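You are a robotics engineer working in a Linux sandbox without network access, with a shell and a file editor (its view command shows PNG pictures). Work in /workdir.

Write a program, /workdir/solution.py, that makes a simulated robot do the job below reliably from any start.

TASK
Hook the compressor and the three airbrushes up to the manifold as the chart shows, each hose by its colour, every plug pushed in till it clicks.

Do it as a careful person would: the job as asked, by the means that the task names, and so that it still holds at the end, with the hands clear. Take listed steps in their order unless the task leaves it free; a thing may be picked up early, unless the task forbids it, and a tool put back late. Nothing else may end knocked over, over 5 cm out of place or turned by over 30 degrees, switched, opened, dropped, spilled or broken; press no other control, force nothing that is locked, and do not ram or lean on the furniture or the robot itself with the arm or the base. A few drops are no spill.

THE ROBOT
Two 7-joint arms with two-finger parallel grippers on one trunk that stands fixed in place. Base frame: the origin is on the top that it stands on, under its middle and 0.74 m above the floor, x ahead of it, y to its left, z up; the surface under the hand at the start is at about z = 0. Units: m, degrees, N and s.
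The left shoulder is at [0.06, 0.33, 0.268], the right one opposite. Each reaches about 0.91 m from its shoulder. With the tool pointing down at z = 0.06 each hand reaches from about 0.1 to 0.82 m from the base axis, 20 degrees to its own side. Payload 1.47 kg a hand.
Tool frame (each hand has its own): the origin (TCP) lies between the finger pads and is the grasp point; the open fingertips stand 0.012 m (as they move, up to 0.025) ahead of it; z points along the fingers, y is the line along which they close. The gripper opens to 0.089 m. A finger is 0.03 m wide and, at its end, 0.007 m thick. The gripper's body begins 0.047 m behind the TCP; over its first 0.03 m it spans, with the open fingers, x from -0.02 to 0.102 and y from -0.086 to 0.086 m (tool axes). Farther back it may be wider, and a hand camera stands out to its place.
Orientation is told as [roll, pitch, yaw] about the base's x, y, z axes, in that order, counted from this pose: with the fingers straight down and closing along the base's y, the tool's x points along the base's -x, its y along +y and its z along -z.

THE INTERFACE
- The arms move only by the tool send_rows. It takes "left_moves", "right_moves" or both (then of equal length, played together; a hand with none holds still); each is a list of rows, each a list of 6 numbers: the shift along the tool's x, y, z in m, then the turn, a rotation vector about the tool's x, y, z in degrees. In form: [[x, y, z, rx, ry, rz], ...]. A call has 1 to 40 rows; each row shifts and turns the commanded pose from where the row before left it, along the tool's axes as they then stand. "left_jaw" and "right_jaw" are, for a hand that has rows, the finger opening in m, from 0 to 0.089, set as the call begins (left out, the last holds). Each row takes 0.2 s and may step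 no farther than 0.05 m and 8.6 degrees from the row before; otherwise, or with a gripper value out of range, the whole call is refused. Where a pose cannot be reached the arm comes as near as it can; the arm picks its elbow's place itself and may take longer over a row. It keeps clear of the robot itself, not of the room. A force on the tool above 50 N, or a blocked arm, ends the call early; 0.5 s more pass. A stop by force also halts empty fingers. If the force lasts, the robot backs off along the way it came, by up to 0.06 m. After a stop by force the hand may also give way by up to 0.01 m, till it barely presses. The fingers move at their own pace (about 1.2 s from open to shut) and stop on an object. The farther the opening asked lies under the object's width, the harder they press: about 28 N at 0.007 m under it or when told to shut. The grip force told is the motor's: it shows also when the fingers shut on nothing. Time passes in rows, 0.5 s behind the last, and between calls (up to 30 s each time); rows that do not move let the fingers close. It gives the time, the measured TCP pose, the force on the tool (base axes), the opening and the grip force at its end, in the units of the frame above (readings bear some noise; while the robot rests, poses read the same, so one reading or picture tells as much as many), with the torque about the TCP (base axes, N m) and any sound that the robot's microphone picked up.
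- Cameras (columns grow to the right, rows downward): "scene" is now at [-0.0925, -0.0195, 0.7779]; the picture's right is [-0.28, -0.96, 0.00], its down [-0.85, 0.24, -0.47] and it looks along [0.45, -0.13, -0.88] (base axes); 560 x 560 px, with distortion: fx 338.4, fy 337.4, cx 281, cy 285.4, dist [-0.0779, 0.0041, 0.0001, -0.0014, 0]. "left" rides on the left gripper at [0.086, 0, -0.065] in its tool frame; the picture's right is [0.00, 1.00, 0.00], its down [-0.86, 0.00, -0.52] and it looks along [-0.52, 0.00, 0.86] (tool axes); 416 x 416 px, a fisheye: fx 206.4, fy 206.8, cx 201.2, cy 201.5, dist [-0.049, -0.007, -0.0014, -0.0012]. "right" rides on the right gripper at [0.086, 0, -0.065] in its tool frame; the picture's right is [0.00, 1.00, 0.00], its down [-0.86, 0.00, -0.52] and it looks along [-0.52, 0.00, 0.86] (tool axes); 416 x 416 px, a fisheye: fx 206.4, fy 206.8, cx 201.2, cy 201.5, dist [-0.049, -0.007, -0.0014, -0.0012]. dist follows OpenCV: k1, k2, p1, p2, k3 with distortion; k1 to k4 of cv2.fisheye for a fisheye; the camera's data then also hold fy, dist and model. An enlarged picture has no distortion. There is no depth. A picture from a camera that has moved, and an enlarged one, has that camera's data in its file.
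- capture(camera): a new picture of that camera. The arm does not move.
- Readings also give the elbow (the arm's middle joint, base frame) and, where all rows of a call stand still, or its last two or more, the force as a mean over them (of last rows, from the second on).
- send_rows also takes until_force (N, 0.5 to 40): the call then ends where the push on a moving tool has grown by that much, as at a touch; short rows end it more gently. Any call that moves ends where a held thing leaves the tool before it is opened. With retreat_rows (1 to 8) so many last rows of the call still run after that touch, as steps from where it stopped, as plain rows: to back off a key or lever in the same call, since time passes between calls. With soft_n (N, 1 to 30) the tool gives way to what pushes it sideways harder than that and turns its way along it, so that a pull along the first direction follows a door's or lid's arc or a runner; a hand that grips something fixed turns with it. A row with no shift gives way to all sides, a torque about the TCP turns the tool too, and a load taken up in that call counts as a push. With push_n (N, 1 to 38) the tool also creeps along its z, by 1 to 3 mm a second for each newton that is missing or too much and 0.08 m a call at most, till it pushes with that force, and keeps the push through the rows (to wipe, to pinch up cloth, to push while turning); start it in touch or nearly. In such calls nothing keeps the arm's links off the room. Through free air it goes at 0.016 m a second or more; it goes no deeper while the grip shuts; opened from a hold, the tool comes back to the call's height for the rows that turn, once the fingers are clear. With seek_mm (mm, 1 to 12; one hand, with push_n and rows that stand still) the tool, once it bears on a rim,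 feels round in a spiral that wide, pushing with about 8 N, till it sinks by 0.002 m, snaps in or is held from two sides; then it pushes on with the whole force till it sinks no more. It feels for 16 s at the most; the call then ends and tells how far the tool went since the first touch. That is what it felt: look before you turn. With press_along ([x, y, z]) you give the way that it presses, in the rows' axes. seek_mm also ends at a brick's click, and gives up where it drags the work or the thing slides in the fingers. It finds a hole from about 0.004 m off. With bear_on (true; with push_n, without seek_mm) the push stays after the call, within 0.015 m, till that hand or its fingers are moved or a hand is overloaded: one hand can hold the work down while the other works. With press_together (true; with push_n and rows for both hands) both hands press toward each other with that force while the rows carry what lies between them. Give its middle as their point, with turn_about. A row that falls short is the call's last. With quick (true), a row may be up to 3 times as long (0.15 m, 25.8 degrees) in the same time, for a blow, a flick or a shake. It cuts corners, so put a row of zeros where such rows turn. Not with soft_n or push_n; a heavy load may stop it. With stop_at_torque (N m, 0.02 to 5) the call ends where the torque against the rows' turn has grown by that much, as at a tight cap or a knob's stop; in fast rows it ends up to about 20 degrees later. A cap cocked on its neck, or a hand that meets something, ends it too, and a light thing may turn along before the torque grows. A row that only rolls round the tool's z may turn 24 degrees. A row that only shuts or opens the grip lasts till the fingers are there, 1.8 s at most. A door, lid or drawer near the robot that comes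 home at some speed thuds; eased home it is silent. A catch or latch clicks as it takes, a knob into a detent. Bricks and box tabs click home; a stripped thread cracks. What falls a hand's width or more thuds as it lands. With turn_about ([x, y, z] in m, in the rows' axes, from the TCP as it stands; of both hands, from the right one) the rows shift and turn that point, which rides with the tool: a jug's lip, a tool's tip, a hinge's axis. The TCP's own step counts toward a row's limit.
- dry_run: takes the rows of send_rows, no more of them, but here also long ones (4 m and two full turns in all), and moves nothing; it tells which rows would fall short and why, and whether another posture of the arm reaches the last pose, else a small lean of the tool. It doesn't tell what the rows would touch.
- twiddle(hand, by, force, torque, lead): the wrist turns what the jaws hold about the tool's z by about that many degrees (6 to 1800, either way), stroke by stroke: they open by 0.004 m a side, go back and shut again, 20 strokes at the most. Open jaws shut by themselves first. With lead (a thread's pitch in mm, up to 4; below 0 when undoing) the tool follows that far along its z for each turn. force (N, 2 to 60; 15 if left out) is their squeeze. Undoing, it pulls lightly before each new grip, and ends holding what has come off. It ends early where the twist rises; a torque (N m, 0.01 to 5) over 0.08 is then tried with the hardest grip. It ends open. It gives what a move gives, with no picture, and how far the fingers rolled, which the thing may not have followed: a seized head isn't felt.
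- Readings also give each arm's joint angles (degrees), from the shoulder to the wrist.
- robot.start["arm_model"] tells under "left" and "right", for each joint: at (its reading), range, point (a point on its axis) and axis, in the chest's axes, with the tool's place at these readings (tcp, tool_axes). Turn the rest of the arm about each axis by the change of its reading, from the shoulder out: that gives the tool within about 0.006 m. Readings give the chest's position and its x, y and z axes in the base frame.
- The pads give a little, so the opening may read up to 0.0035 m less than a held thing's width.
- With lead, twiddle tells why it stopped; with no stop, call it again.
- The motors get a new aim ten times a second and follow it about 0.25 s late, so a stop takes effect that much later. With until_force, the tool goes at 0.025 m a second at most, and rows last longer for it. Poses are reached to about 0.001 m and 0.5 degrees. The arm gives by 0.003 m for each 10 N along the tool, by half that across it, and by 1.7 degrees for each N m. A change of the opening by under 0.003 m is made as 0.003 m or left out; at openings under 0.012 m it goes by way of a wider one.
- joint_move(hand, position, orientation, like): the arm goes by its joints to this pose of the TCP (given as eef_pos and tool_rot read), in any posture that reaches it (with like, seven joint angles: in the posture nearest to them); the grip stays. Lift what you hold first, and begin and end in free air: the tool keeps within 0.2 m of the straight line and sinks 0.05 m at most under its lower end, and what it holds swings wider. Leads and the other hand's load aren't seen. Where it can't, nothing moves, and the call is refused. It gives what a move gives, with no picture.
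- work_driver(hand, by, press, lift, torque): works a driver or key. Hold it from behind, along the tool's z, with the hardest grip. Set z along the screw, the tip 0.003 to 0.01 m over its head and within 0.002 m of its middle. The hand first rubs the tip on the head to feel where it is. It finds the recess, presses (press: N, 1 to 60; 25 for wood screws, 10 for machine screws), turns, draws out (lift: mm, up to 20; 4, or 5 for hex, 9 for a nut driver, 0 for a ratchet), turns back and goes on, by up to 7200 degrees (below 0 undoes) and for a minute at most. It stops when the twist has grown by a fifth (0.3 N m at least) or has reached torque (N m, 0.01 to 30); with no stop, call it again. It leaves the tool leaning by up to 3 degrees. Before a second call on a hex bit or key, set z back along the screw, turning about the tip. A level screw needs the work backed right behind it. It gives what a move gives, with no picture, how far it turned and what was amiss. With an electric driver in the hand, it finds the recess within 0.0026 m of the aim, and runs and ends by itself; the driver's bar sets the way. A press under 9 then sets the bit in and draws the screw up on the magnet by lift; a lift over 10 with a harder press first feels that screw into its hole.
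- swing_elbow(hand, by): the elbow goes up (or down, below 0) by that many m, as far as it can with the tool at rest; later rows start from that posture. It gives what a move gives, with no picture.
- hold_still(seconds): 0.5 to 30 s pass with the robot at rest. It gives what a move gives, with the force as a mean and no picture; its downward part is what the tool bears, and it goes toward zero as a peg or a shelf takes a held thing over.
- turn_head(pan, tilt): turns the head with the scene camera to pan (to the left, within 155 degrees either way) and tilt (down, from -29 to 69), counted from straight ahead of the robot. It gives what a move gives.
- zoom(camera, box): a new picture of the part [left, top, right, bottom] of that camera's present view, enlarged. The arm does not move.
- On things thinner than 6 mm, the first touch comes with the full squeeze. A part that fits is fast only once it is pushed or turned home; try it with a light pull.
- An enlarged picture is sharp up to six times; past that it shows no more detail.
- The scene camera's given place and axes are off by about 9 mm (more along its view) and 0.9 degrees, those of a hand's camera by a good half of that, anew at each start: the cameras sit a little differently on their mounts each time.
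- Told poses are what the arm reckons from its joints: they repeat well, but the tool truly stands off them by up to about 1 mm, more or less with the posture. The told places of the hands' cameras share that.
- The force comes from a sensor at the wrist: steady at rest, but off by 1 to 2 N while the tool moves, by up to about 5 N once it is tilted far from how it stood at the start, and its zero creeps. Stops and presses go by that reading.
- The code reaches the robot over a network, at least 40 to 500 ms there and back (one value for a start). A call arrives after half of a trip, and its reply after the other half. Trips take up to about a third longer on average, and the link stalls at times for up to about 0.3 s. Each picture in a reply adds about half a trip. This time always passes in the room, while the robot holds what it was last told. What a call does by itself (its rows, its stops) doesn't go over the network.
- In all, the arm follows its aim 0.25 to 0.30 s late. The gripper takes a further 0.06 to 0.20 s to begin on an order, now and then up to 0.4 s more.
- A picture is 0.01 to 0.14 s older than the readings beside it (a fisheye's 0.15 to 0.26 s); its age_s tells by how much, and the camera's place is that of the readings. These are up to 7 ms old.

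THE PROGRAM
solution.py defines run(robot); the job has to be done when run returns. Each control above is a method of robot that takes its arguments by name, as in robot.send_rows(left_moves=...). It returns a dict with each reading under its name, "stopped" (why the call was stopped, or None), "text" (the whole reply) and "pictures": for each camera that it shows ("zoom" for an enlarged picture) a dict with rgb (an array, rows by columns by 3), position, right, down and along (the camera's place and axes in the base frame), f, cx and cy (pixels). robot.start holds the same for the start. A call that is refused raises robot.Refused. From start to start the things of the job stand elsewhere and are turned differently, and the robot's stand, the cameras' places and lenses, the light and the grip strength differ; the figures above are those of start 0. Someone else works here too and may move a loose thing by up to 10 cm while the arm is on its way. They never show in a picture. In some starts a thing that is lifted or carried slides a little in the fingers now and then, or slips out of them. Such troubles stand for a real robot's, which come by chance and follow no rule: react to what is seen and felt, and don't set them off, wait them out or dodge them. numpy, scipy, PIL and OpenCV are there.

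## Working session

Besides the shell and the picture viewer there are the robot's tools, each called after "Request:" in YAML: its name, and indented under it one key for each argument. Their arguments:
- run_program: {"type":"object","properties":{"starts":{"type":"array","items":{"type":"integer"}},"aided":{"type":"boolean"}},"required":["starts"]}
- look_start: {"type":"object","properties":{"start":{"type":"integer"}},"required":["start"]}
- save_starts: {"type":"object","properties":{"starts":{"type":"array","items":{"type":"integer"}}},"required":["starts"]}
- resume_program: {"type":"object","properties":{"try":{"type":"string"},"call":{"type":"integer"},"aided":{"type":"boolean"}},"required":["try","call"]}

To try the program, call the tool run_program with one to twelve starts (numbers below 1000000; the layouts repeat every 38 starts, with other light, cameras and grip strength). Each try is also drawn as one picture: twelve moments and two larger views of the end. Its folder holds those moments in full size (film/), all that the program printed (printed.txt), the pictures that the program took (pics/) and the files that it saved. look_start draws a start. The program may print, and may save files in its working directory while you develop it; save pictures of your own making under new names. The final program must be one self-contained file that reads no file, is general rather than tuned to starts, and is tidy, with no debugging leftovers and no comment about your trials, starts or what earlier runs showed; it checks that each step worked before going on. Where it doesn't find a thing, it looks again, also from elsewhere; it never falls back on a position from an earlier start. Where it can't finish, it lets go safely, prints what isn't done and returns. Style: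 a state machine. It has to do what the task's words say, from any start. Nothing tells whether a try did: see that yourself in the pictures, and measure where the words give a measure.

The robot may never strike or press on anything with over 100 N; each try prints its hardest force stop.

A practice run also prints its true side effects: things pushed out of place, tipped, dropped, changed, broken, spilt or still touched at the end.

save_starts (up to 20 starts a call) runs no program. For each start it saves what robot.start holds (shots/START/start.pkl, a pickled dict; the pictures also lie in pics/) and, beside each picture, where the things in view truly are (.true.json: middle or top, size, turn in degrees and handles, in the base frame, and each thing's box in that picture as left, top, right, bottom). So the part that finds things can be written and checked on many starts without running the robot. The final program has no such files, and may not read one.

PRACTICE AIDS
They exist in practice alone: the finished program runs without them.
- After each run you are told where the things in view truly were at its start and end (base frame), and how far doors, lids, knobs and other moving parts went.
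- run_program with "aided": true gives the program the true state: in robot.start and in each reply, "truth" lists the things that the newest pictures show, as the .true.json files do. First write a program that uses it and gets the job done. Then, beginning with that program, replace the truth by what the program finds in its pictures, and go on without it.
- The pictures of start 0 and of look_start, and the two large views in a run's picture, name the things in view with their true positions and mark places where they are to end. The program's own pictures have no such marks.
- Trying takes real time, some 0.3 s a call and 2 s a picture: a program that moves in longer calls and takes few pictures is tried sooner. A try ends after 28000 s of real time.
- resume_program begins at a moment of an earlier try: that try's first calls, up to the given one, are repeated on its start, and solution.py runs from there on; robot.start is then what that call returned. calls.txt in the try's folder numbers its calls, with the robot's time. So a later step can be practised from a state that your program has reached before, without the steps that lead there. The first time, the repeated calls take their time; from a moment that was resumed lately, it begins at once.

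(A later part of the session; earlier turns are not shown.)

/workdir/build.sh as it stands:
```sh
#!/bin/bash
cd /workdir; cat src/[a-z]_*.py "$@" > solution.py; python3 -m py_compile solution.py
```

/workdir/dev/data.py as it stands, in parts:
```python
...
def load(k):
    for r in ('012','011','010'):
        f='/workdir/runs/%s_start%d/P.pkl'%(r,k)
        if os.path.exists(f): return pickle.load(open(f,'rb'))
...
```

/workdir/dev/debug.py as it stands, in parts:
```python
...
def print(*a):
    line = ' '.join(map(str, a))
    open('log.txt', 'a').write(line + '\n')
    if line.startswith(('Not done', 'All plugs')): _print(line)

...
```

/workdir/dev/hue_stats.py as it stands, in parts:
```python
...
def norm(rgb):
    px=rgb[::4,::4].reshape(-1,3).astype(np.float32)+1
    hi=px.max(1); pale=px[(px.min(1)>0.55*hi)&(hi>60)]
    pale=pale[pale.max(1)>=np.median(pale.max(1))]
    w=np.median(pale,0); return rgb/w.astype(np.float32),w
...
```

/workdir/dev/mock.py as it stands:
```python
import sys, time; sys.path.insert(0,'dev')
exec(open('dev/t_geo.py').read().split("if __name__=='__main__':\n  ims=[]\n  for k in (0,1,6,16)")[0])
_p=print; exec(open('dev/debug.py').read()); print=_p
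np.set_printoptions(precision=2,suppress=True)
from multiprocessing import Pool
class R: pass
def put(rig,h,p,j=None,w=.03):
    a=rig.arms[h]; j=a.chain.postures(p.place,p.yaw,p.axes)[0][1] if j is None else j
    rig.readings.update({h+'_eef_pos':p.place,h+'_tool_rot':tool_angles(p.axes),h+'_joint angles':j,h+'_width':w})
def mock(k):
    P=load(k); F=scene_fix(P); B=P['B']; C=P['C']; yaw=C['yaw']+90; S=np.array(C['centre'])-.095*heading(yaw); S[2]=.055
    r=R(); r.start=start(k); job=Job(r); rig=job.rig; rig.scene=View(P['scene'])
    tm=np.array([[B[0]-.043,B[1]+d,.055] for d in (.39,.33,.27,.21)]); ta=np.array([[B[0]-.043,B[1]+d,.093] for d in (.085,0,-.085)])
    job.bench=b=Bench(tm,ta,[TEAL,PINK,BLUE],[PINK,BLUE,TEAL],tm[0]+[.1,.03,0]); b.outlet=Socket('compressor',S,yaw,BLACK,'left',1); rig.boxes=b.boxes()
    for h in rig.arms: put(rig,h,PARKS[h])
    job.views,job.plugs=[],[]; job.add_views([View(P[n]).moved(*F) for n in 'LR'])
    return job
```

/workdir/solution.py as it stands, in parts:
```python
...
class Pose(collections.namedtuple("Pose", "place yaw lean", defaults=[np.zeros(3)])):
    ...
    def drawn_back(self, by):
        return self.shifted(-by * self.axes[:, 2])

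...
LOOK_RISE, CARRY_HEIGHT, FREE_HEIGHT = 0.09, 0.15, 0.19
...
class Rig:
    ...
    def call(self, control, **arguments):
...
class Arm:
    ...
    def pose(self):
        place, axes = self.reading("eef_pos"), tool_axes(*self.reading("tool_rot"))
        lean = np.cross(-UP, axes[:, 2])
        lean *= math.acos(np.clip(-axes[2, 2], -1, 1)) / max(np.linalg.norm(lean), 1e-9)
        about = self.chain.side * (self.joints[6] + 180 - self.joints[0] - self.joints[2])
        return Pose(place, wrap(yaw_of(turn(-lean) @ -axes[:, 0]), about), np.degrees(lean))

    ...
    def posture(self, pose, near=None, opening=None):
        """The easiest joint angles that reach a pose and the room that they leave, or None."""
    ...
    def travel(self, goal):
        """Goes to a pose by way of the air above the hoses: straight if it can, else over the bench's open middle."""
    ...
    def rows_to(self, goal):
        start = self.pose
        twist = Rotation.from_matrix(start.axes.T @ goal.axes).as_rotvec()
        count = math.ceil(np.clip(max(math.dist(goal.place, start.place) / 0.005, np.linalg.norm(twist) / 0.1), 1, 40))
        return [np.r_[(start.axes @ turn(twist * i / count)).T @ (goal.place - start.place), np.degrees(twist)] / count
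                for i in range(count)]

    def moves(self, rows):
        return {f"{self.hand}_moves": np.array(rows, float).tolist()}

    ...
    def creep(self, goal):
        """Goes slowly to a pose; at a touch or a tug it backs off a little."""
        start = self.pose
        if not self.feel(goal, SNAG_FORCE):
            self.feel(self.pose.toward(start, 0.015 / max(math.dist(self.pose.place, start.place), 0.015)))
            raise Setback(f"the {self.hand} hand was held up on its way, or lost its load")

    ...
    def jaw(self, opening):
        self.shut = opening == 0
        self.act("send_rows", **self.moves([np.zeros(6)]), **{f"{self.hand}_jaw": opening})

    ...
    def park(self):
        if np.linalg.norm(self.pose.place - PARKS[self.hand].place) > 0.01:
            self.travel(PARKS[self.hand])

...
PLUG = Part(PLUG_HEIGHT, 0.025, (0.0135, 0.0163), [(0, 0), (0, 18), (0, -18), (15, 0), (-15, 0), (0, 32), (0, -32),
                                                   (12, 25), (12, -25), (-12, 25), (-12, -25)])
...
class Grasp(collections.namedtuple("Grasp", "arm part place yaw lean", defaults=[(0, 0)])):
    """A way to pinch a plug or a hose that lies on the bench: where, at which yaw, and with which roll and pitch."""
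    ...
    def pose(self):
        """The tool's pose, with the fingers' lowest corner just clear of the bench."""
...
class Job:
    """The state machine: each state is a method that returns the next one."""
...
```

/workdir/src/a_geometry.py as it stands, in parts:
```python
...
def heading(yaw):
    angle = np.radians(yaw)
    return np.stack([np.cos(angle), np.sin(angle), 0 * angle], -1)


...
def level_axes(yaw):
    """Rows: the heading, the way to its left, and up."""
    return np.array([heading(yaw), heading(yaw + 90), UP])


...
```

```bash
cd /workdir && cat > dev/t_lay.py <<'EOF'
exec(open('dev/mock.py').read())
for k in range(20):
    P=load(k); B=P['B']; C=P['C']; yaw=C['yaw']+90; S=np.array(C['centre'])-.095*heading(yaw); S[2]=.055
    IN=np.array([B[0]-.043,B[1]+.39,.055]); A=level_axes(yaw)
    corners=[IN+[.024,.032,0],IN+[.06,.032,0],IN+[0,.011,0],IN+[-.035,.008,0]]
    print(k,'mouth',S[:2].round(3),'yaw %.0f'%yaw,'rel IN',((S-IN)[:2]*1000).round(),'corners(along,across)',[tuple(((A@(c-S))[:2]*1000).round().astype(int).tolist()) for c in corners], 'dR %.2f'%np.linalg.norm((S-[.06,-.33,0])[:2]))
EOF
python3 dev/t_lay.py; ls runs/018_start12 | head -30; grep -v "^    " runs/018_start9/log.txt | head -40
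```

```text
0 mouth [0.53 0.13] yaw 0 rel IN [101.  95.] corners(along,across) [(-77, -63), (-41, -63), (-101, -84), (-136, -87)] dR 0.65
1 mouth [0.49 0.21] yaw 5 rel IN [ 11. 128.] corners(along,across) [(4, -96), (40, -100), (-21, -115), (-57, -115)] dR 0.69
2 mouth [0.52 0.12] yaw 2 rel IN [ 94. 132.] corners(along,across) [(-73, -97), (-38, -98), (-98, -117), (-133, -119)] dR 0.64
3 mouth [0.52 0.17] yaw 36 rel IN [49. 88.] corners(along,across) [(-53, -31), (-24, -52), (-85, -34), (-115, -15)] dR 0.68
4 mouth [0.51 0.28] yaw 32 rel IN [ 32. 144.] corners(along,across) [(-66, -90), (-36, -109), (-98, -95), (-129, -79)] dR 0.76
5 mouth [0.47 0.29] yaw -26 rel IN [-10. 156.] corners(along,across) [(85, -96), (117, -80), (73, -125), (43, -143)] dR 0.74
6 mouth [0.53 0.15] yaw 10 rel IN [ 55. 118.] corners(along,across) [(-46, -79), (-10, -85), (-73, -95), (-108, -92)] dR 0.67
7 mouth [0.57 0.21] yaw 35 rel IN [ 95. 121.] corners(along,across) [(-109, -32), (-80, -52), (-141, -35), (-171, -17)] dR 0.74
8 mouth [0.52 0.24] yaw -29 rel IN [ 49. 151.] corners(along,across) [(36, -116), (67, -99), (25, -146), (-4, -166)] dR 0.73
9 mouth [0.52 0.17] yaw 14 rel IN [44. 81.] corners(along,across) [(-31, -43), (4, -51), (-59, -57), (-94, -52)] dR 0.68
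10 mouth [0.5  0.23] yaw 10 rel IN [ 27. 148.] corners(along,across) [(-23, -113), (12, -119), (-51, -130), (-86, -127)] dR 0.72
11 mouth [0.53 0.14] yaw 20 rel IN [ 56. 109.] corners(along,across) [(-56, -61), (-22, -73), (-86, -73), (-120, -63)] dR 0.67
12 mouth [0.44 0.22] yaw 35 rel IN [67. 84.] corners(along,across) [(-65, -17), (-35, -38), (-97, -21), (-127, -3)] dR 0.67
13 mouth [0.54 0.15] yaw 18 rel IN [63. 64.] corners(along,across) [(-47, -18), (-12, -29), (-76, -31), (-110, -23)] dR 0.68
14 mouth [0.49 0.22] yaw -13 rel IN [ 16. 136.] corners(along,across) [(31, -100), (66, -92), (12, -126), (-21, -137)] dR 0.70
15 mouth [0.55 0.2 ] yaw 29 rel IN [ 71. 120.] corners(along,across) [(-84, -54), (-52, -72), (-115, -61), (-147, -47)] dR 0.72
16 mouth [0.45 0.24] yaw 1 rel IN [-23. 153.] corners(along,across) [(45, -122), (81, -123), (20, -143), (-15, -145)] dR 0.69
17 mouth [0.51 0.26] yaw -4 rel IN [ 84. 123.] corners(along,across) [(-54, -95), (-18, -92), (-76, -117), (-111, -123)] dR 0.74
18 mouth [0.51 0.12] yaw -26 rel IN [ 38. 140.] corners(along,across) [(35, -103), (67, -87), (23, -132), (-8, -150)] dR 0.64
19 mouth [0.51 0.17] yaw 34 rel IN [33. 82.] corners(along,across) [(-36, -36), (-6, -56), (-67, -40), (-98, -23)] dR 0.67
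aim01.pkl
aim02.pkl
aim03.pkl
aim04.pkl
aim05.pkl
aim06.pkl
aim07.pkl
aim08.pkl
aim09.pkl
calls.txt
film
film.png
log.txt
pics
printed.txt
solution.py
  fetch manifold IN [ 0.46 -0.16] -91: left hose l0.31 lean(0, 0) at [0.467 0.151] 84 to [0.437 0.256] 36 h0.10 -> [0.395 0.002] -73 c0.28 t46
manifold IN: the black plug is in
port 2: the pink plug is in
port 1: the teal plug is in
  regrip [-15.  -4.   0.] 0.03 0.017448705727106564
  hold 60 [-26.  15.  -0.] 0.020094663166397336
brace: the left arm finds no way
  regrip [-15.  -4.   0.] 0.03 0.01742707810119286
   [send_rows 564] stopped in row 25 (right hand): the force on the tool changed by as much as was asked; the commanded pose now  []
   [creep 565] at [0.473 0.126 0.095] for [0.494 0.164 0.07 ] force [0.  0.  0.6] width 0.0297
regrip: the right hand was held up on its way, or lost its load
  regrip [-15.  -4.   0.] 0.03 0.01739226144107403
   [send_rows 612] stopped in row 25 (right hand): the force on the tool changed by as much as was asked; the commanded pose now  []
   [creep 613] at [0.472 0.126 0.095] for [0.494 0.163 0.07 ] force [0.1 0.1 0.3] width 0.0297
regrip: the right hand was held up on its way, or lost its load
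  regrip [-15.  -4.   0.] 0.03 0.01739170368924079
   [send_rows 661] stopped in row 25 (right hand): the force on the tool changed by as much as was asked; the commanded pose now  []
   [creep 663] at [0.473 0.126 0.095] for [0.494 0.163 0.07 ] force [-0.3  0.1  0.1] width 0.0297
regrip: the right hand was held up on its way, or lost its load
  regrip [-15.  -4.   0.] 0.03 0.01740113523361877
  hold 60 [-26.  15.  -0.] 0.020094131921271855
brace: the left arm finds no way
  fetch port 3 [0.193 0.273] 88: left plug l0.01 lean(15, 0) at [0.193 0.262] 88 to [0.334 0.247] 88 h0.11 -> [0.328 0.255] 88 c0.13 t756
port 3: the blue plug is in
  regrip [-15.  -4.   0.] 0.03 0.017088111152971236
   [send_rows 929] stopped in row 25 (right hand): the force on the tool changed by as much as was asked; the commanded pose now  []
   [creep 931] at [0.473 0.126 0.096] for [0.494 0.164 0.07 ] force [-0.1 -0.3  0.3] width 0.0309
regrip: the right hand was held up on its way, or lost its load
  regrip [-15.  -4.   0.] 0.03 0.01705709032334262
   [send_rows 979] stopped in row 25 (right hand): the force on the tool changed by as much as was asked; the commanded pose now  []
   [creep 981] at [0.472 0.126 0.095] for [0.494 0.164 0.07 ] force [-0.2 -0.5  0.6] width 0.0309
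regrip: the right hand was held up on its way, or lost its load
  regrip [-15.  -4.   0.] 0.03 0.017043319971065327
   [send_rows 1029] stopped in row 25 (right hand): the force on the tool changed by as much as was asked; the commanded pose now  []
   [creep 1031] at [0.473 0.126 0.095] for [0.494 0.164 0.07 ] force [-0.1 -0.3  0.6] width 0.0309
regrip: the right hand was held up on its way, or lost its load
  regrip [-15.  -4.   0.] 0.03 0.017048054466007614
   [send_rows 1079] stopped in row 25 (right hand): the force on the tool changed by as much as was asked; the commanded pose now  []
   [creep 1081] at [0.473 0.126 0.095] for [0.494 0.164 0.07 ] force [0.1 0.1 0.6] width 0.0309
regrip: the right hand was held up on its way, or lost its load
```

```bash
cd /workdir && grep -v "^    " runs/018_start12/log.txt | cut -c1-200 | head -70; grep drift runs/018_start12/log.txt | head -20
```

```text
manifold IN: the black plug is in
   [send_rows 188] stopped in row 15 (left hand): the force on the tool changed by as much as was asked; the commanded pose now l []
   [creep 190] at [0.383 0.183 0.104] for [0.39  0.182 0.074] force [0.  0.5 0. ] width 0.0151
carry: the left hand was held up on its way, or lost its load
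  fetch compressor [0.343 0.377] 42: left hose l0.14 lean(0, 15) at [0.245 0.284] 40 to [0.245 0.208] 43 h0.10 -> [0.341 0.305] 60 c0.38 t226
   [send_rows 318] stopped in row 15 (left hand): the force on the tool changed by as much as was asked; the commanded pose now l []
   [creep 319] at [0.383 0.182 0.104] for [0.39  0.182 0.073] force [-0.1 -0.1  0.3] width 0.0148
carry: the left hand was held up on its way, or lost its load
  fetch compressor [0.333 0.317] 31: left hose l0.25 lean(0, 0) at [0.181 0.147] 121 to [0.241 0.207] 94 h0.10 -> [0.346 0.268] -27 c0.39 t352
   [send_rows 389] stopped in row 11 (left hand): the force on the tool changed by as much as was asked; the commanded pose now l []
   [creep 391] at [0.23  0.24  0.101] for [0.238 0.257 0.101] force [ 0.9 -1.1  0.2] width 0.0047
fetch: the left hand was held up on its way, or lost its load
   [send_rows 393] stopped in row 7 (left hand): the force on the tool changed by as much as was asked; the commanded pose now li []
   [creep 395] at [0.23  0.24  0.111] for [0.231 0.239 0.15 ] force [ 3.6 -4.  -1.1] width 0.0047
   [send_rows 470] stopped in row 15 (left hand): the force on the tool changed by as much as was asked; the commanded pose now l []
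   [creep 471] at [0.383 0.182 0.104] for [0.391 0.182 0.073] force [-0.8  0.   0.6] width 0.0148
carry: the left hand was held up on its way, or lost its load
port 3: the blue plug is in
  fetch port 2 [0.275 0.343] 93: left hose l0.09 lean(0, 0) at [0.279 0.255] 92 to [0.324 0.21 ] 85 h0.10 -> [0.331 0.298] 85 c0.11 t597
port 2: the pink plug is in
  fetch port 1 [0.152 0.211] 92: left plug l0.01 lean(15, 0) at [0.153 0.2  ] 92 to [0.324 0.229] 79 h0.11 -> [0.319 0.238] 79 c0.13 t737
aim: the plug can't be made out
  fetch port 1 [0.329 0.249] 55: left hose l0.09 lean(0, 0) at [0.282 0.174] 57 to [0.312 0.204] 75 h0.10 -> [0.336 0.289] 75 c0.08 t876
port 1: the teal plug is in
   [send_rows 1060] stopped in row 15 (left hand): the force on the tool changed by as much as was asked; the commanded pose now l []
   [creep 1062] at [0.383 0.183 0.104] for [0.39  0.182 0.073] force [-1.  -0.6  0.4] width 0.0148
carry: the left hand was held up on its way, or lost its load
  fetch compressor [0.288 0.373] 58: left hose l0.07 lean(0, 28) at [0.254 0.31 ] 64 to [0.3   0.326] 64 h0.10 -> [0.331 0.39 ] 64 c0.10 t1098
  fetch compressor [0.338 0.386] 52: left hose l0.09 lean(0, 0) at [0.288 0.313] 56 to [0.333 0.343] 68 h0.10 -> [0.367 0.424] 68 c0.04 t1156
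   [send_rows 1255] stopped in row 16 (left hand): the force on the tool changed by as much as was asked; the commanded pose now l []
   [creep 1256] at [0.383 0.181 0.104] for [0.39  0.182 0.073] force [-1.8 -0.4  0.3] width 0.0148
carry: the left hand was held up on its way, or lost its load
  fetch compressor [0.376 0.419] 51: left hose l0.18 lean(0, 0) at [0.26  0.277] 48 to [0.245 0.217] 65 h0.10 -> [0.337 0.374] 50 c0.06 t1294
pink airbrush: the pink plug is in
blue airbrush: the blue plug is in
  fetch teal airbrush [ 0.154 -0.369] -60: right plug l0.01 lean(-12, 25) at [ 0.148 -0.359] -60 to [ 0.319 -0.418] -85 h0.11 -> [ 0.314 -0.427] -85 c0.17 t1492
fetch: the fingers didn't close on what they should 0.0
  fetch teal airbrush [ 0.154 -0.368] -60: right plug l0.01 lean(-12, 25) at [ 0.148 -0.359] -60 to [ 0.333 -0.418] -84 h0.11 -> [ 0.329 -0.427] -84 c0.33 t1531
fetch: the fingers didn't close on what they should 0.0
  fetch teal airbrush [ 0.154 -0.368] -60: right plug l0.01 lean(-12, 25) at [ 0.148 -0.359] -60 to [ 0.318 -0.403] -84 h0.11 -> [ 0.314 -0.412] -84 c0.43 t1570
fetch: the fingers didn't close on what they should 0.0
  fetch teal airbrush [ 0.154 -0.368] -60: right plug l0.01 lean(-12, 25) at [ 0.148 -0.359] -60 to [ 0.334 -0.418] -84 h0.11 -> [ 0.329 -0.427] -84 c0.60 t1608
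fetch: the fingers didn't close on what they should 0.0
  fetch teal airbrush [ 0.154 -0.368] -60: right plug l0.01 lean(-12, 25) at [ 0.148 -0.359] -60 to [ 0.318 -0.418] -85 h0.11 -> [ 0.314 -0.427] -85 c0.70 t1648
fetch: the fingers didn't close on what they should 0.0
  fetch compressor [0.333 0.384] 44: left hose l0.06 lean(0, 0) at [0.296 0.343] 51 to [0.296 0.373] 75 h0.10 -> [0.31  0.427] 75 c-0.00 t1687
   [send_rows 1784] stopped in row 15 (left hand): the force on the tool changed by as much as was asked; the commanded pose now l []
   [creep 1786] at [0.383 0.183 0.104] for [0.39  0.182 0.073] force [-1.8 -0.8  0.2] width 0.0148
carry: the left hand was held up on its way, or lost its load
  fetch compressor [0.319 0.421] 44: left hose l0.10 lean(0, 0) at [0.275 0.327] 59 to [0.29  0.357] 83 h0.10 -> [0.303 0.461] 83 c0.07 t1823
   [send_rows 1925] stopped in row 15 (left hand): the force on the tool changed by as much as was asked; the commanded pose now l []
   [creep 1927] at [0.383 0.183 0.104] for [0.39  0.182 0.073] force [-1.6  0.   0.9] width 0.0148
carry: the left hand was held up on its way, or lost its load
Not done: no plug has clicked into teal airbrush, compressor
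    drift right [ 22.  -4. -24.   0.   9.  -1.  -7.] err 0.001 [0.3  0.13 0.15] t88
    drift right [-10.   3.  11.  -1.  -7.   1.   5.] err 0.001 [0.31 0.13 0.07] t94
    drift left [-11.  -0.  12.  -0.   7.   1.  -5.] err 0.001 [0.37 0.18 0.15] t184
    drift left [-10.  -1.  11.  -0.   7.   2.  -5.] err 0.001 [0.24 0.21 0.05] t262
    drift left [ 17.   3. -25.   1. -23.  -4.  15.] err 0.001 [0.2  0.16 0.05] t380
    drift left [ 38.  10. -50.   2. -48. -11.  34.] err 0.001 [0.22 0.21 0.1 ] t386
    drift left [-11.  -1.  12.  -0.   8.   0.  -6.] err 0.001 [0.35 0.32 0.15] t458
    drift left [-23.  -2.  24.  -1.  14.   2. -11.] err 0.000 [0.37 0.18 0.15] t464
    drift left [ 12.  -1. -12.   0.  -9.  -0.   7.] err 0.001 [0.35 0.33 0.15] t481
    drift left [ 24.  -2. -24.  -0. -15.   1.  12.] err 0.001 [0.33 0.47 0.15] t488
    drift left [-12.  -0.  12.   0.   3.   0.  -2.] err 0.001 [0.3  0.02 0.15] t695
    drift left [-12.   0.  12.  -0.  -1.   0.   1.] err 0.001 [0.31 0.02 0.07] t700
    drift left [-19.   3.  27.   2.  25.  -4. -17.] err 0.001 [0.28 0.36 0.07] t1079
    drift left [-15.  -0.  15.  -1.   9.   2.  -7.] err 0.001 [0.37 0.18 0.15] t1251
    drift left [-13.  -1.  14.  -0.   8.   1.  -6.] err 0.001 [0.38 0.19 0.15] t1259
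    drift left [-20.   8.  28.   2.  25.  -9. -16.] err 0.001 [0.27 0.26 0.05] t1320
    drift left [ 15.  -2. -20.  -1. -18.   2.  13.] err 0.001 [0.27 0.26 0.1 ] t1323
    drift left [ 12.  -1. -16.  -0. -15.   1.  10.] err 0.001 [0.27 0.26 0.1 ] t1325
    drift left [-27.   8.  39.   3.  36. -10. -23.] err 0.001 [0.24 0.22 0.05] t1329
    drift right [ 13.  -1. -14.  -0.  -9.   1.   7.] err 0.001 [ 0.3  -0.17  0.15] t1383
```

```bash
cd /workdir && grep -v "^    " runs/018_start19/log.txt | cut -c1-200 | head -50; echo; grep -v "^    " runs/018_start11/log.txt | cut -c1-200 | head -50; echo;  grep -v "^    " runs/018_start3/log.txt | cut -c1-200 | head -30; cat dev/tops.py dev/pics.py
```

```text
  fetch manifold IN [ 0.43  -0.253] -78: right hose l0.06 lean(0, 0) at [ 0.421 -0.197] -82 to [ 0.316 -0.377] -98 h0.10 -> [ 0.309 -0.433] -98 c0.23 t48
manifold IN: the black plug is in
  fetch port 2 [0.457 0.095] 63: left hose l0.09 lean(0, 0) at [0.42  0.015] 63 to [ 0.39 -0.09] 92 h0.10 -> [ 0.387 -0.002] 92 c0.16 t217
pick: there is no room for the fingers
  fetch port 3 [0.29  0.211] 98: left hose l0.06 lean(0, 0) at [0.299 0.156] 97 to [0.329 0.126] 94 h0.10 -> [0.325 0.182] 94 c0.09 t315
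port 3: the blue plug is in
port 1: the teal plug is in
  fetch port 2 [ 0.386 -0.001] 90: right hose l0.06 lean(0, 0) at [ 0.389 -0.057] -90 to [0.314 0.078] -81 h0.10 -> [0.305 0.133] 99 c0.14 t555
  fetch port 2 [0.327 0.126] 47: right hose l0.15 lean(0, 0) at [ 0.326 -0.017] -82 to [0.356 0.013] -84 h0.10 -> [0.356 0.161] 67 c0.22 t628
port 2: the pink plug is in
  fetch compressor [ 0.361 -0.193] -47: left hose l0.28 lean(0, 0) at [0.312 0.045] 42 to [0.327 0.15 ] -54 h0.07 -> [0.211 0.098] -107 c0.32 t780
   [send_rows 815] stopped in row 6 (left hand): the force on the tool changed by as much as was asked; the commanded pose now li []
   [creep 817] at [0.303 0.131 0.065] for [0.298 0.19  0.066] force [ 3.8 -1.9 -1.1] width 0.0044
fetch: the left hand was held up on its way, or lost its load
   [send_rows 819] stopped in row 9 (left hand): the force on the tool changed by as much as was asked; the commanded pose now li []
   [creep 821] at [0.305 0.13  0.083] for [0.303 0.131 0.15 ] force [ 3.9 -1.9 -1.1] width 0.0044
  fetch compressor [ 0.334 -0.072] -50: right hose l0.09 lean(0, 0) at [ 0.269 -0.013] -41 to [ 0.374 -0.133] -77 h0.10 -> [ 0.394 -0.218] -77 c0.30 t843
fetch: the fingers came down on something 0.0037
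  fetch compressor [ 0.336 -0.076] -40: left hose l0.28 lean(0, 0) at [0.304 0.132] 190 to [0.334 0.132] 97 h0.10 -> [0.234 0.123] -124 c0.22 t889
fetch: the fingers came down on something 0.0046
  fetch compressor [ 0.336 -0.076] -40: left hose l0.31 lean(0, 0) at [0.334 0.129] 174 to [0.364 0.129] 97 h0.10 -> [0.268 0.091] -117 c0.24 t932
   [send_rows 962] stopped in row 10 (left hand): the force on the tool changed by as much as was asked; the commanded pose now l []
   [creep 964] at [0.34  0.131 0.075] for [0.34  0.131 0.101] force [ 2.9 -2.2 -1.7] width 0.0044
fetch: the left hand was held up on its way, or lost its load
   [send_rows 966] stopped in row 6 (left hand): the force on the tool changed by as much as was asked; the commanded pose now li []
   [creep 968] at [0.34  0.131 0.078] for [0.339 0.131 0.15 ] force [ 3.3 -2.5 -1.9] width 0.0044
  fetch compressor [ 0.334 -0.083] -48: left hose l0.31 lean(0, 0) at [0.342 0.14 ] 179 to [0.372 0.125] 79 h0.10 -> [0.277 0.104] -130 c0.19 t991
fetch: the fingers came down on something 0.0049
pink airbrush: the pink plug is in
blue airbrush: the blue plug is in
  fetch teal airbrush [ 0.243 -0.311] -46: right plug l0.01 lean(-15, 0) at [ 0.236 -0.303] -46 to [ 0.317 -0.422] -80 h0.11 -> [ 0.312 -0.431] -80 c0.15 t1190
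teal airbrush: the teal plug is in
  fetch compressor [ 0.33  -0.115] -52: right hose l0.15 lean(0, 0) at [0.254 0.015] -79 to [0.239 0.015] -87 h0.10 -> [ 0.267 -0.129] -47 c0.27 t1320
  fetch compressor [ 0.288 -0.126] -70: left hose l0.14 lean(0, 0) at [ 0.237 -0.002] 92 to [0.192 0.043] 90 h0.10 -> [ 0.198 -0.093] -71 c0.21 t1385
  regrip [-12.  -8.   0.] 0.03 0.01277007658673555
  hold 105 [-26.  15.  -0.] 0.025170270261005857
compressor: the black plug is in
All plugs have clicked in.

  no move for manifold IN [ 0.47  -0.199] -83
  fetch port 2 [0.43 0.15] 93: right hose l0.18 lean(0, 0) at [ 0.422 -0.032] -110 to [ 0.287 -0.107] -72 h0.10 -> [0.288 0.059] 54 c0.23 t55
  fetch manifold IN [ 0.47  -0.199] -84: left hose l0.28 lean(0, 0) at [0.444 0.078] 90 to [0.429 0.213] 50 h0.10 -> [ 0.396 -0.031] -74 c0.42 t123
  fetch manifold IN [ 0.384 -0.054] -87: left hose l0.06 lean(0, 0) at [0.383 0.002] 93 to [0.428 0.077] 69 h0.10 -> [0.408 0.024] -111 c0.18 t185
manifold IN: the black plug is in
port 2: the pink plug is in
pick: there is no room for the fingers
  fetch port 3 [0.338 0.211] 89: left hose l0.06 lean(0, 0) at [0.34  0.155] 89 to [0.34 0.2 ] 100 h0.10 -> [0.33  0.255] 100 c0.09 t534
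port 3: the blue plug is in
  regrip [0. 0. 0.] 0.03 0.01847525947047708
  hold 135 [-30.  -0.  -0.] 0.02847685998599425
compressor: the black plug is in
  fetch port 1 [0.235 0.337] 88: left plug l0.01 lean(15, 0) at [0.235 0.326] 88 to [0.331 0.265] 78 h0.11 -> [0.326 0.274] 78 c0.12 t778
port 1: the teal plug is in
pink airbrush: the pink plug is in
pick: there is no room for the fingers
  fetch blue airbrush [ 0.442 -0.338] -71: right plug l0.01 lean(0, 0) at [ 0.438 -0.327] -71 to [ 0.303 -0.477] -77 h0.10 -> [ 0.305 -0.485] -77 c0.28 t1036
blue airbrush: the blue plug is in
  fetch teal airbrush [ 0.207 -0.443] -78: right plug l0.01 lean(-15, 0) at [ 0.204 -0.432] -78 to [ 0.33  -0.403] -95 h0.11 -> [ 0.324 -0.41 ] -95 c0.12 t1181
teal airbrush: the teal plug is in
All plugs have clicked in.

  fetch manifold IN [ 0.392 -0.262] -92: right hose l0.06 lean(0, 0) at [ 0.401 -0.207] -97 to [ 0.416 -0.102] -93 h0.10 -> [ 0.413 -0.158] -93 c0.19 t44
manifold IN: the black plug is in
port 3: the blue plug is in
port 1: the teal plug is in
  regrip [-18. -13.   0.] 0.03 0.01392423200595164
  hold 105 [-26.  15.  -0.] 0.023950714337048346
brace: the left arm finds no way
  regrip [-18. -13.   0.] 0.03 0.013933205946124936
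  hold 105 [-26.  15.  -0.] 0.023951548217283222
brace: the left arm finds no way
  regrip [-18. -13.   0.] 0.03 0.01392057943997405
  hold 105 [-26.  15.  -0.] 0.023954799966459245
brace: the left arm finds no way
  regrip [-18. -13.   0.] 0.03 0.013933034298679151
  hold 105 [-26.  15.  -0.] 0.02395254994693187
brace: the left arm finds no way
  regrip [-18. -13.   0.] 0.03 0.013931251956670752
  hold 105 [-26.  15.  -0.] 0.023954347972449018
brace: the left arm finds no way
  fetch port 2 [0.359 0.19 ] 85: left hose l0.09 lean(0, 0) at [0.36  0.102] 89 to [0.39  0.177] 89 h0.10 -> [0.392 0.265] 89 c0.13 t760
fetch: the fingers came down on something 0.0112
port 2: the pink plug is in
  regrip [-18. -13.   0.] 0.03 0.01391145408083572
  hold 105 [-26.  15.  -0.] 0.023948513747100414
brace: the left arm finds no way
  regrip [-18. -13.   0.] 0.03 0.013944925347385787
  hold 105 [-26.  15.  -0.] 0.02395533373259185
brace: the left arm finds no way
  regrip [-18. -13.   0.] 0.03 0.013949177044698145
  hold 105 [-26.  15.  -0.] 0.023968466403642745
# top views of every inspect of a run: python3 dev/tops.py run [first last]
import sys, json
sys.path.insert(0,'dev'); from data import *; from util import *
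program(globals())
d='runs/%s/pics/'%sys.argv[1]
fs=sorted((f for f in os.listdir(d) if f.endswith('.json')),key=lambda f:int(f.split('_')[0]))
def view(f):
    j=json.load(open(d+f)); j['rgb']=cv2.imread(d+f.replace('json','png'))[:,:,::-1]; return View(j)
groups=[];cur=[]
for f in fs:
    j=json.load(open(d+f))
    if 'zoom' in f and j['position'][2]>.7 and j['f']<1500: cur.append(f)
    else:
        if len(cur)>=3: groups.append(cur[-3:])
        cur=[]
if len(cur)>=3: groups.append(cur[-3:])
a,b=(int(sys.argv[2]),int(sys.argv[3])) if len(sys.argv)>2 else (0,99)
ims=[];labs=[]
X,Y=np.meshgrid(np.arange(.62,.04,-.0022),np.arange(.5,-.68,-.0022),indexing='ij'); pts=np.dstack([X,Y,0*X+.004])
for i,g in list(enumerate(groups))[a:b]:
    im=np.zeros(X.shape+(3,),np.uint8)
    for f in g:
        v=view(f); m=v.covers(pts); im[m]=sample(np.ascontiguousarray(v.rgb),v.project(pts))[m]
    for x in (.2,.3,.4):
        for y in np.arange(-.6,.5,.1): cv2.circle(im,(int((.5-y)/.0022),int((.62-x)/.0022)),2 if abs(y)<.01 else 1,(0,0,0),-1)
    ims.append(im); labs.append('%d @%s'%(i,g[0][:-10]))
print(len(groups)); sheet(ims,'v/a.png',cols=3,labels=labs)
# python3 dev/pics.py cols size run:n,n,n-m ...
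import sys, json
sys.path.insert(0,'dev'); from data import *; from util import *
ims=[];labs=[]
for spec in sys.argv[3:]:
    run,ns=spec.split(':'); want=set()
    for p in ns.split(','):
        a=p.split('-'); want|=set(range(int(a[0]),int(a[-1])+1))
    d='runs/%s/pics/'%run
    for f in sorted((f for f in os.listdir(d) if f.endswith('.json') and 'true' not in f),key=lambda f:int(f.split('_')[0])):
        n=int(f.split('_')[0])
        if n in want: ims.append(cv2.imread(d+f.replace('json','png'))); labs.append('%s %s'%(run[9:],f[:-5]))
print(len(ims)); sheet(ims,'v/a.png',cols=int(sys.argv[1]),size=int(sys.argv[2]),labels=labs,bgr=True)
```

```bash
cd /workdir && awk '{print}' runs/018_start12/calls.txt | grep -nE " 1(49|50|51|52)[0-9]\.[0-9]" | cut -c1-260 | head -30; head -5 runs/018_start12/calls.txt | cut -c1-200; grep -n "drift right" runs/018_start12/log.txt | tail -8
```

```text
756:756 1490.3 s joint_move
757:757 1492.0 s joint_move
758:758 1492.3 s capture
759:759 1492.9 s zoom
760:760 1493.6 s zoom
761:761 1494.1 s zoom
762:762 1494.6 s zoom
763:763 1495.5 s zoom
764:764 1496.0 s zoom
765:765 1496.5 s zoom
766:766 1497.0 s zoom
767:767 1497.5 s zoom
768:768 1498.0 s zoom
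769:769 1501.3 s send_rows
770:770 1502.7 s joint_move
771:771 1504.1 s joint_move
772:772 1508.6 s send_rows
773:773 1508.9 s zoom
774:774 1511.8 s send_rows
775:775 1513.3 s send_rows
776:776 1514.8 s send_rows
777:777 1516.2 s send_rows
778:778 1519.5 s send_rows
779:779 1526.8 s send_rows
780:780 1528.1 s send_rows
781:781 1529.7 s joint_move
1 1.7 s send_rows
2 3.9 s joint_move
3 5.6 s joint_move
4 5.9 s zoom
5 7.7 s joint_move
1:    drift right [ 22.  -4. -24.   0.   9.  -1.  -7.] err 0.001 [0.3  0.13 0.15] t88
2:    drift right [-10.   3.  11.  -1.  -7.   1.   5.] err 0.001 [0.31 0.13 0.07] t94
69:    drift right [ 13.  -1. -14.  -0.  -9.   1.   7.] err 0.001 [ 0.3  -0.17  0.15] t1383
70:    drift right [ 15.  -1. -16.   0. -10.   0.   7.] err 0.001 [ 0.31 -0.17  0.11] t1386
```

```bash
cd /workdir && cat > dev/probe_foot.py <<'EOF'

def run(robot):
    job=Job(robot); rig=job.rig; arm=job.right
    np.set_printoptions(precision=3,suppress=True)
    arm.jaw(.025); job.left.park(); arm.park()
    g=Grasp(arm,PLUG,np.array([.148,-.359,.0075]),-60,(-12,25))
    arm.travel(g.pose.drawn_back(LOOK_RISE)); print(arm.joints, arm.pose)
    r=rig.call('dry_run',**arm.moves(arm.rows_to(g.pose))) if 0 else robot.dry_run(**arm.moves(arm.rows_to(g.pose)))
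    print(r.keys()); print(r['text'][:700])
    arm.creep(g.pose.drawn_back(.05)); print(arm.joints, arm.pose)
    r=rig.call('send_rows',until_force=8,**arm.moves(arm.rows_to(g.pose))); print(r['stopped'], r['text'][:900]); print(arm.pose, g.pose, arm.posture(g.pose))
EOF
./build.sh && cat src/[a-z]_*.py dev/debug.py > solution.py && echo 'print=_print' >> solution.py && cat dev/probe_foot.py >> solution.py
```

```text
(no output)
```

Request:
run_program:
  starts: [12]
  aided: true

```text
start 12: the program ran to its end; ended at 23 s after 12 calls; force stops 0; side effects: none; picture: runs/020_start12/film.png
truly, at the start (base frame, m): black airbrush hose middle [0.33, 0.125, 0.004]; black hose plug middle [0.314, 0.348, 0.007], turned 4.0 degrees; black hose plug middle [0.346, -0.097, 0.007], turned 4.0 degrees; pink airbrush hose middle [0.279, 0.04, 0.004]; pink hose plug middle [0.273, 0.338, 0.007], turned 1.0 degrees; pink hose plug middle [0.287, -0.258, 0.007], turned 1.0 degrees; blue airbrush hose middle [0.241, -0.134, 0.004]; blue hose plug middle [0.217, 0.163, 0.007], turned 5.0 degrees; blue hose plug middle [0.266, -0.431, 0.007], turned 5.0 degrees; teal airbrush hose middle [0.166, -0.134, 0.003]; teal hose plug middle [0.151, 0.209, 0.007], turned 2.0 degrees; teal hose plug middle [0.181, -0.476, 0.007], turned 2.0 degrees; pink airbrush middle [0.418, -0.17, 0.103], turned -90.0 degrees; hook-up chart middle [0.564, -0.158, 0.188], turned -93.0 degrees; blue airbrush middle [0.418, -0.255, 0.103], turned -90.0 degrees; teal airbrush middle [0.418, -0.34, 0.103], turned -90.0 degrees
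truly, at the end (base frame, m): black airbrush hose middle [0.33, 0.125, 0.004]; black hose plug middle [0.314, 0.348, 0.007], turned 4.0 degrees; black hose plug middle [0.346, -0.097, 0.007], turned 4.0 degrees; pink airbrush hose middle [0.279, 0.04, 0.004]; pink hose plug middle [0.273, 0.338, 0.007], turned 1.0 degrees; pink hose plug middle [0.287, -0.258, 0.007], turned 1.0 degrees; blue airbrush hose middle [0.241, -0.134, 0.004]; blue hose plug middle [0.217, 0.163, 0.007], turned 5.0 degrees; blue hose plug middle [0.266, -0.431, 0.007], turned 5.0 degrees; teal airbrush hose middle [0.166, -0.134, 0.003]; teal hose plug middle [0.151, 0.209, 0.007], turned 2.0 degrees; teal hose plug middle [0.181, -0.476, 0.007], turned 2.0 degrees; teal airbrush middle [0.418, -0.34, 0.103], turned -90.0 degrees; blue airbrush middle [0.418, -0.255, 0.103], turned -90.0 degrees; pink airbrush middle [0.418, -0.17, 0.103], turned -90.0 degrees; bench compressor middle [0.52, 0.273, 0.061], turned -55.0 degrees
[ -25.3  -34.7   -1.9  166.8    2.8   75.6 -148. ] Pose(place=array([ 0.187, -0.379,  0.113]), yaw=np.float64(-59.939271113425555), lean=array([15.902, 23.028, -0.   ]))
dict_keys(['stopped', 'text', 'right hand would fall short', 'truth', 'pictures'])
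right hand would fall short: row 11, 12, 13, 14, 15, 16, 17, 18, 19 (row 11: the arm would meet the robot's body; short by 0.005 m and 0.0 degrees; no clear posture reaches the last pose from here)
[ -25.7  -33.7   -0.4  173.2    3.8   67.7 -148.2] Pose(place=array([ 0.172, -0.369,  0.077]), yaw=np.float64(-60.00978253284749), lean=array([15.387, 22.741, -0.   ]))
None clock: 22.7
left_eef_pos: [0.2896, 0.3502, 0.3098]
left_tool_rot: [-0.1, 0.1, 79.9]
left_force: [0.3, 0.2, 0.1]
left_torque: [-0.02, 0.04, 0.0]
left_width: 0.0889
left_grasp_force: 0.1
left_joint angles: [-5.8, -50.2, 0.4, 143.0, 0.4, 87.2, -105.6]
left_elbow: [-0.131, 0.3098, 0.4959]
right_eef_pos: [0.1693, -0.3672, 0.0721]
right_tool_rot: [-12.8, 24.5, -62.8]
right_force: [0.6, -1.1, 0.5]
right_torque: [0.14, 0.04, -0.04]
right_width: 0.0244
right_grasp_force: 0.1
right_joint angles: [-25.5, -33.5, -0.4, 174.0, 3.9, 66.6, -148.2]
right_elbow: [-0.0461, -0.2802, 0.5408]
right hand out of reach, approached as far as the arm can: row 2 (row 2: the arm would meet the robot's body; short by 0.004 m and 0.0 degrees)
right joints allow a turn about the tool's z of: [0.0, -10.0]
chest position: [-0.0, 0.0001, 0.268]
chest axes: [[1.0, 0.0, 0.0], [0.0, 1.0, 0.0], [0.0, 0.0, 1.0]]
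head pan, tilt
Pose(place=array([ 0.169, -0.367,  0.072]), yaw=np.float64(-60.0097825328475), lean=array([15.387, 22.741, -0.   ])) Pose(place=array([ 0.152, -0.356,  0.033]), yaw=-60, lean=array([15.651, 22.892,  0.   ])) (array([  25.84 ,  -55.227,  -74.967,  175.884,  -48.885,   74.346,
       -108.891]), 0.005046687278372902)
```

```bash
cd /workdir && ./build.sh dev/debug.py && python3 dev/tops.py 018_start12 8 20
```

```text
29
```

View /workdir/v/a.png

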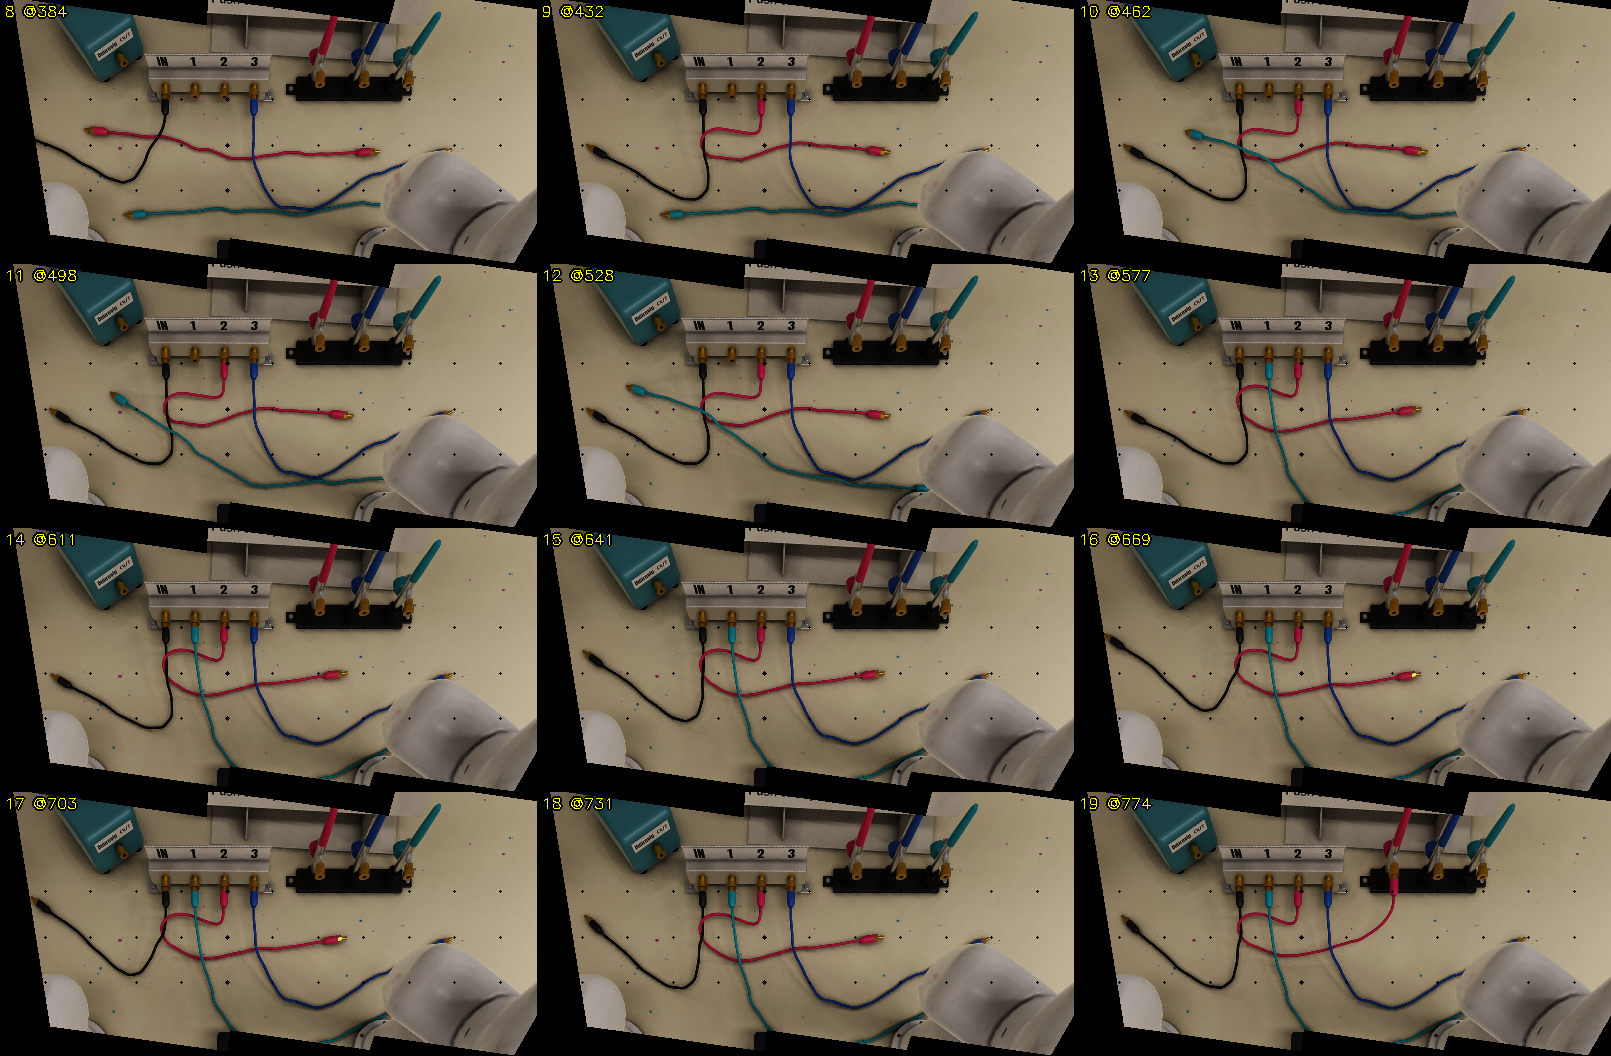

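```bash
cd /workdir && python3 dev/tops.py 018_start19 0 12
```

```text
24
```

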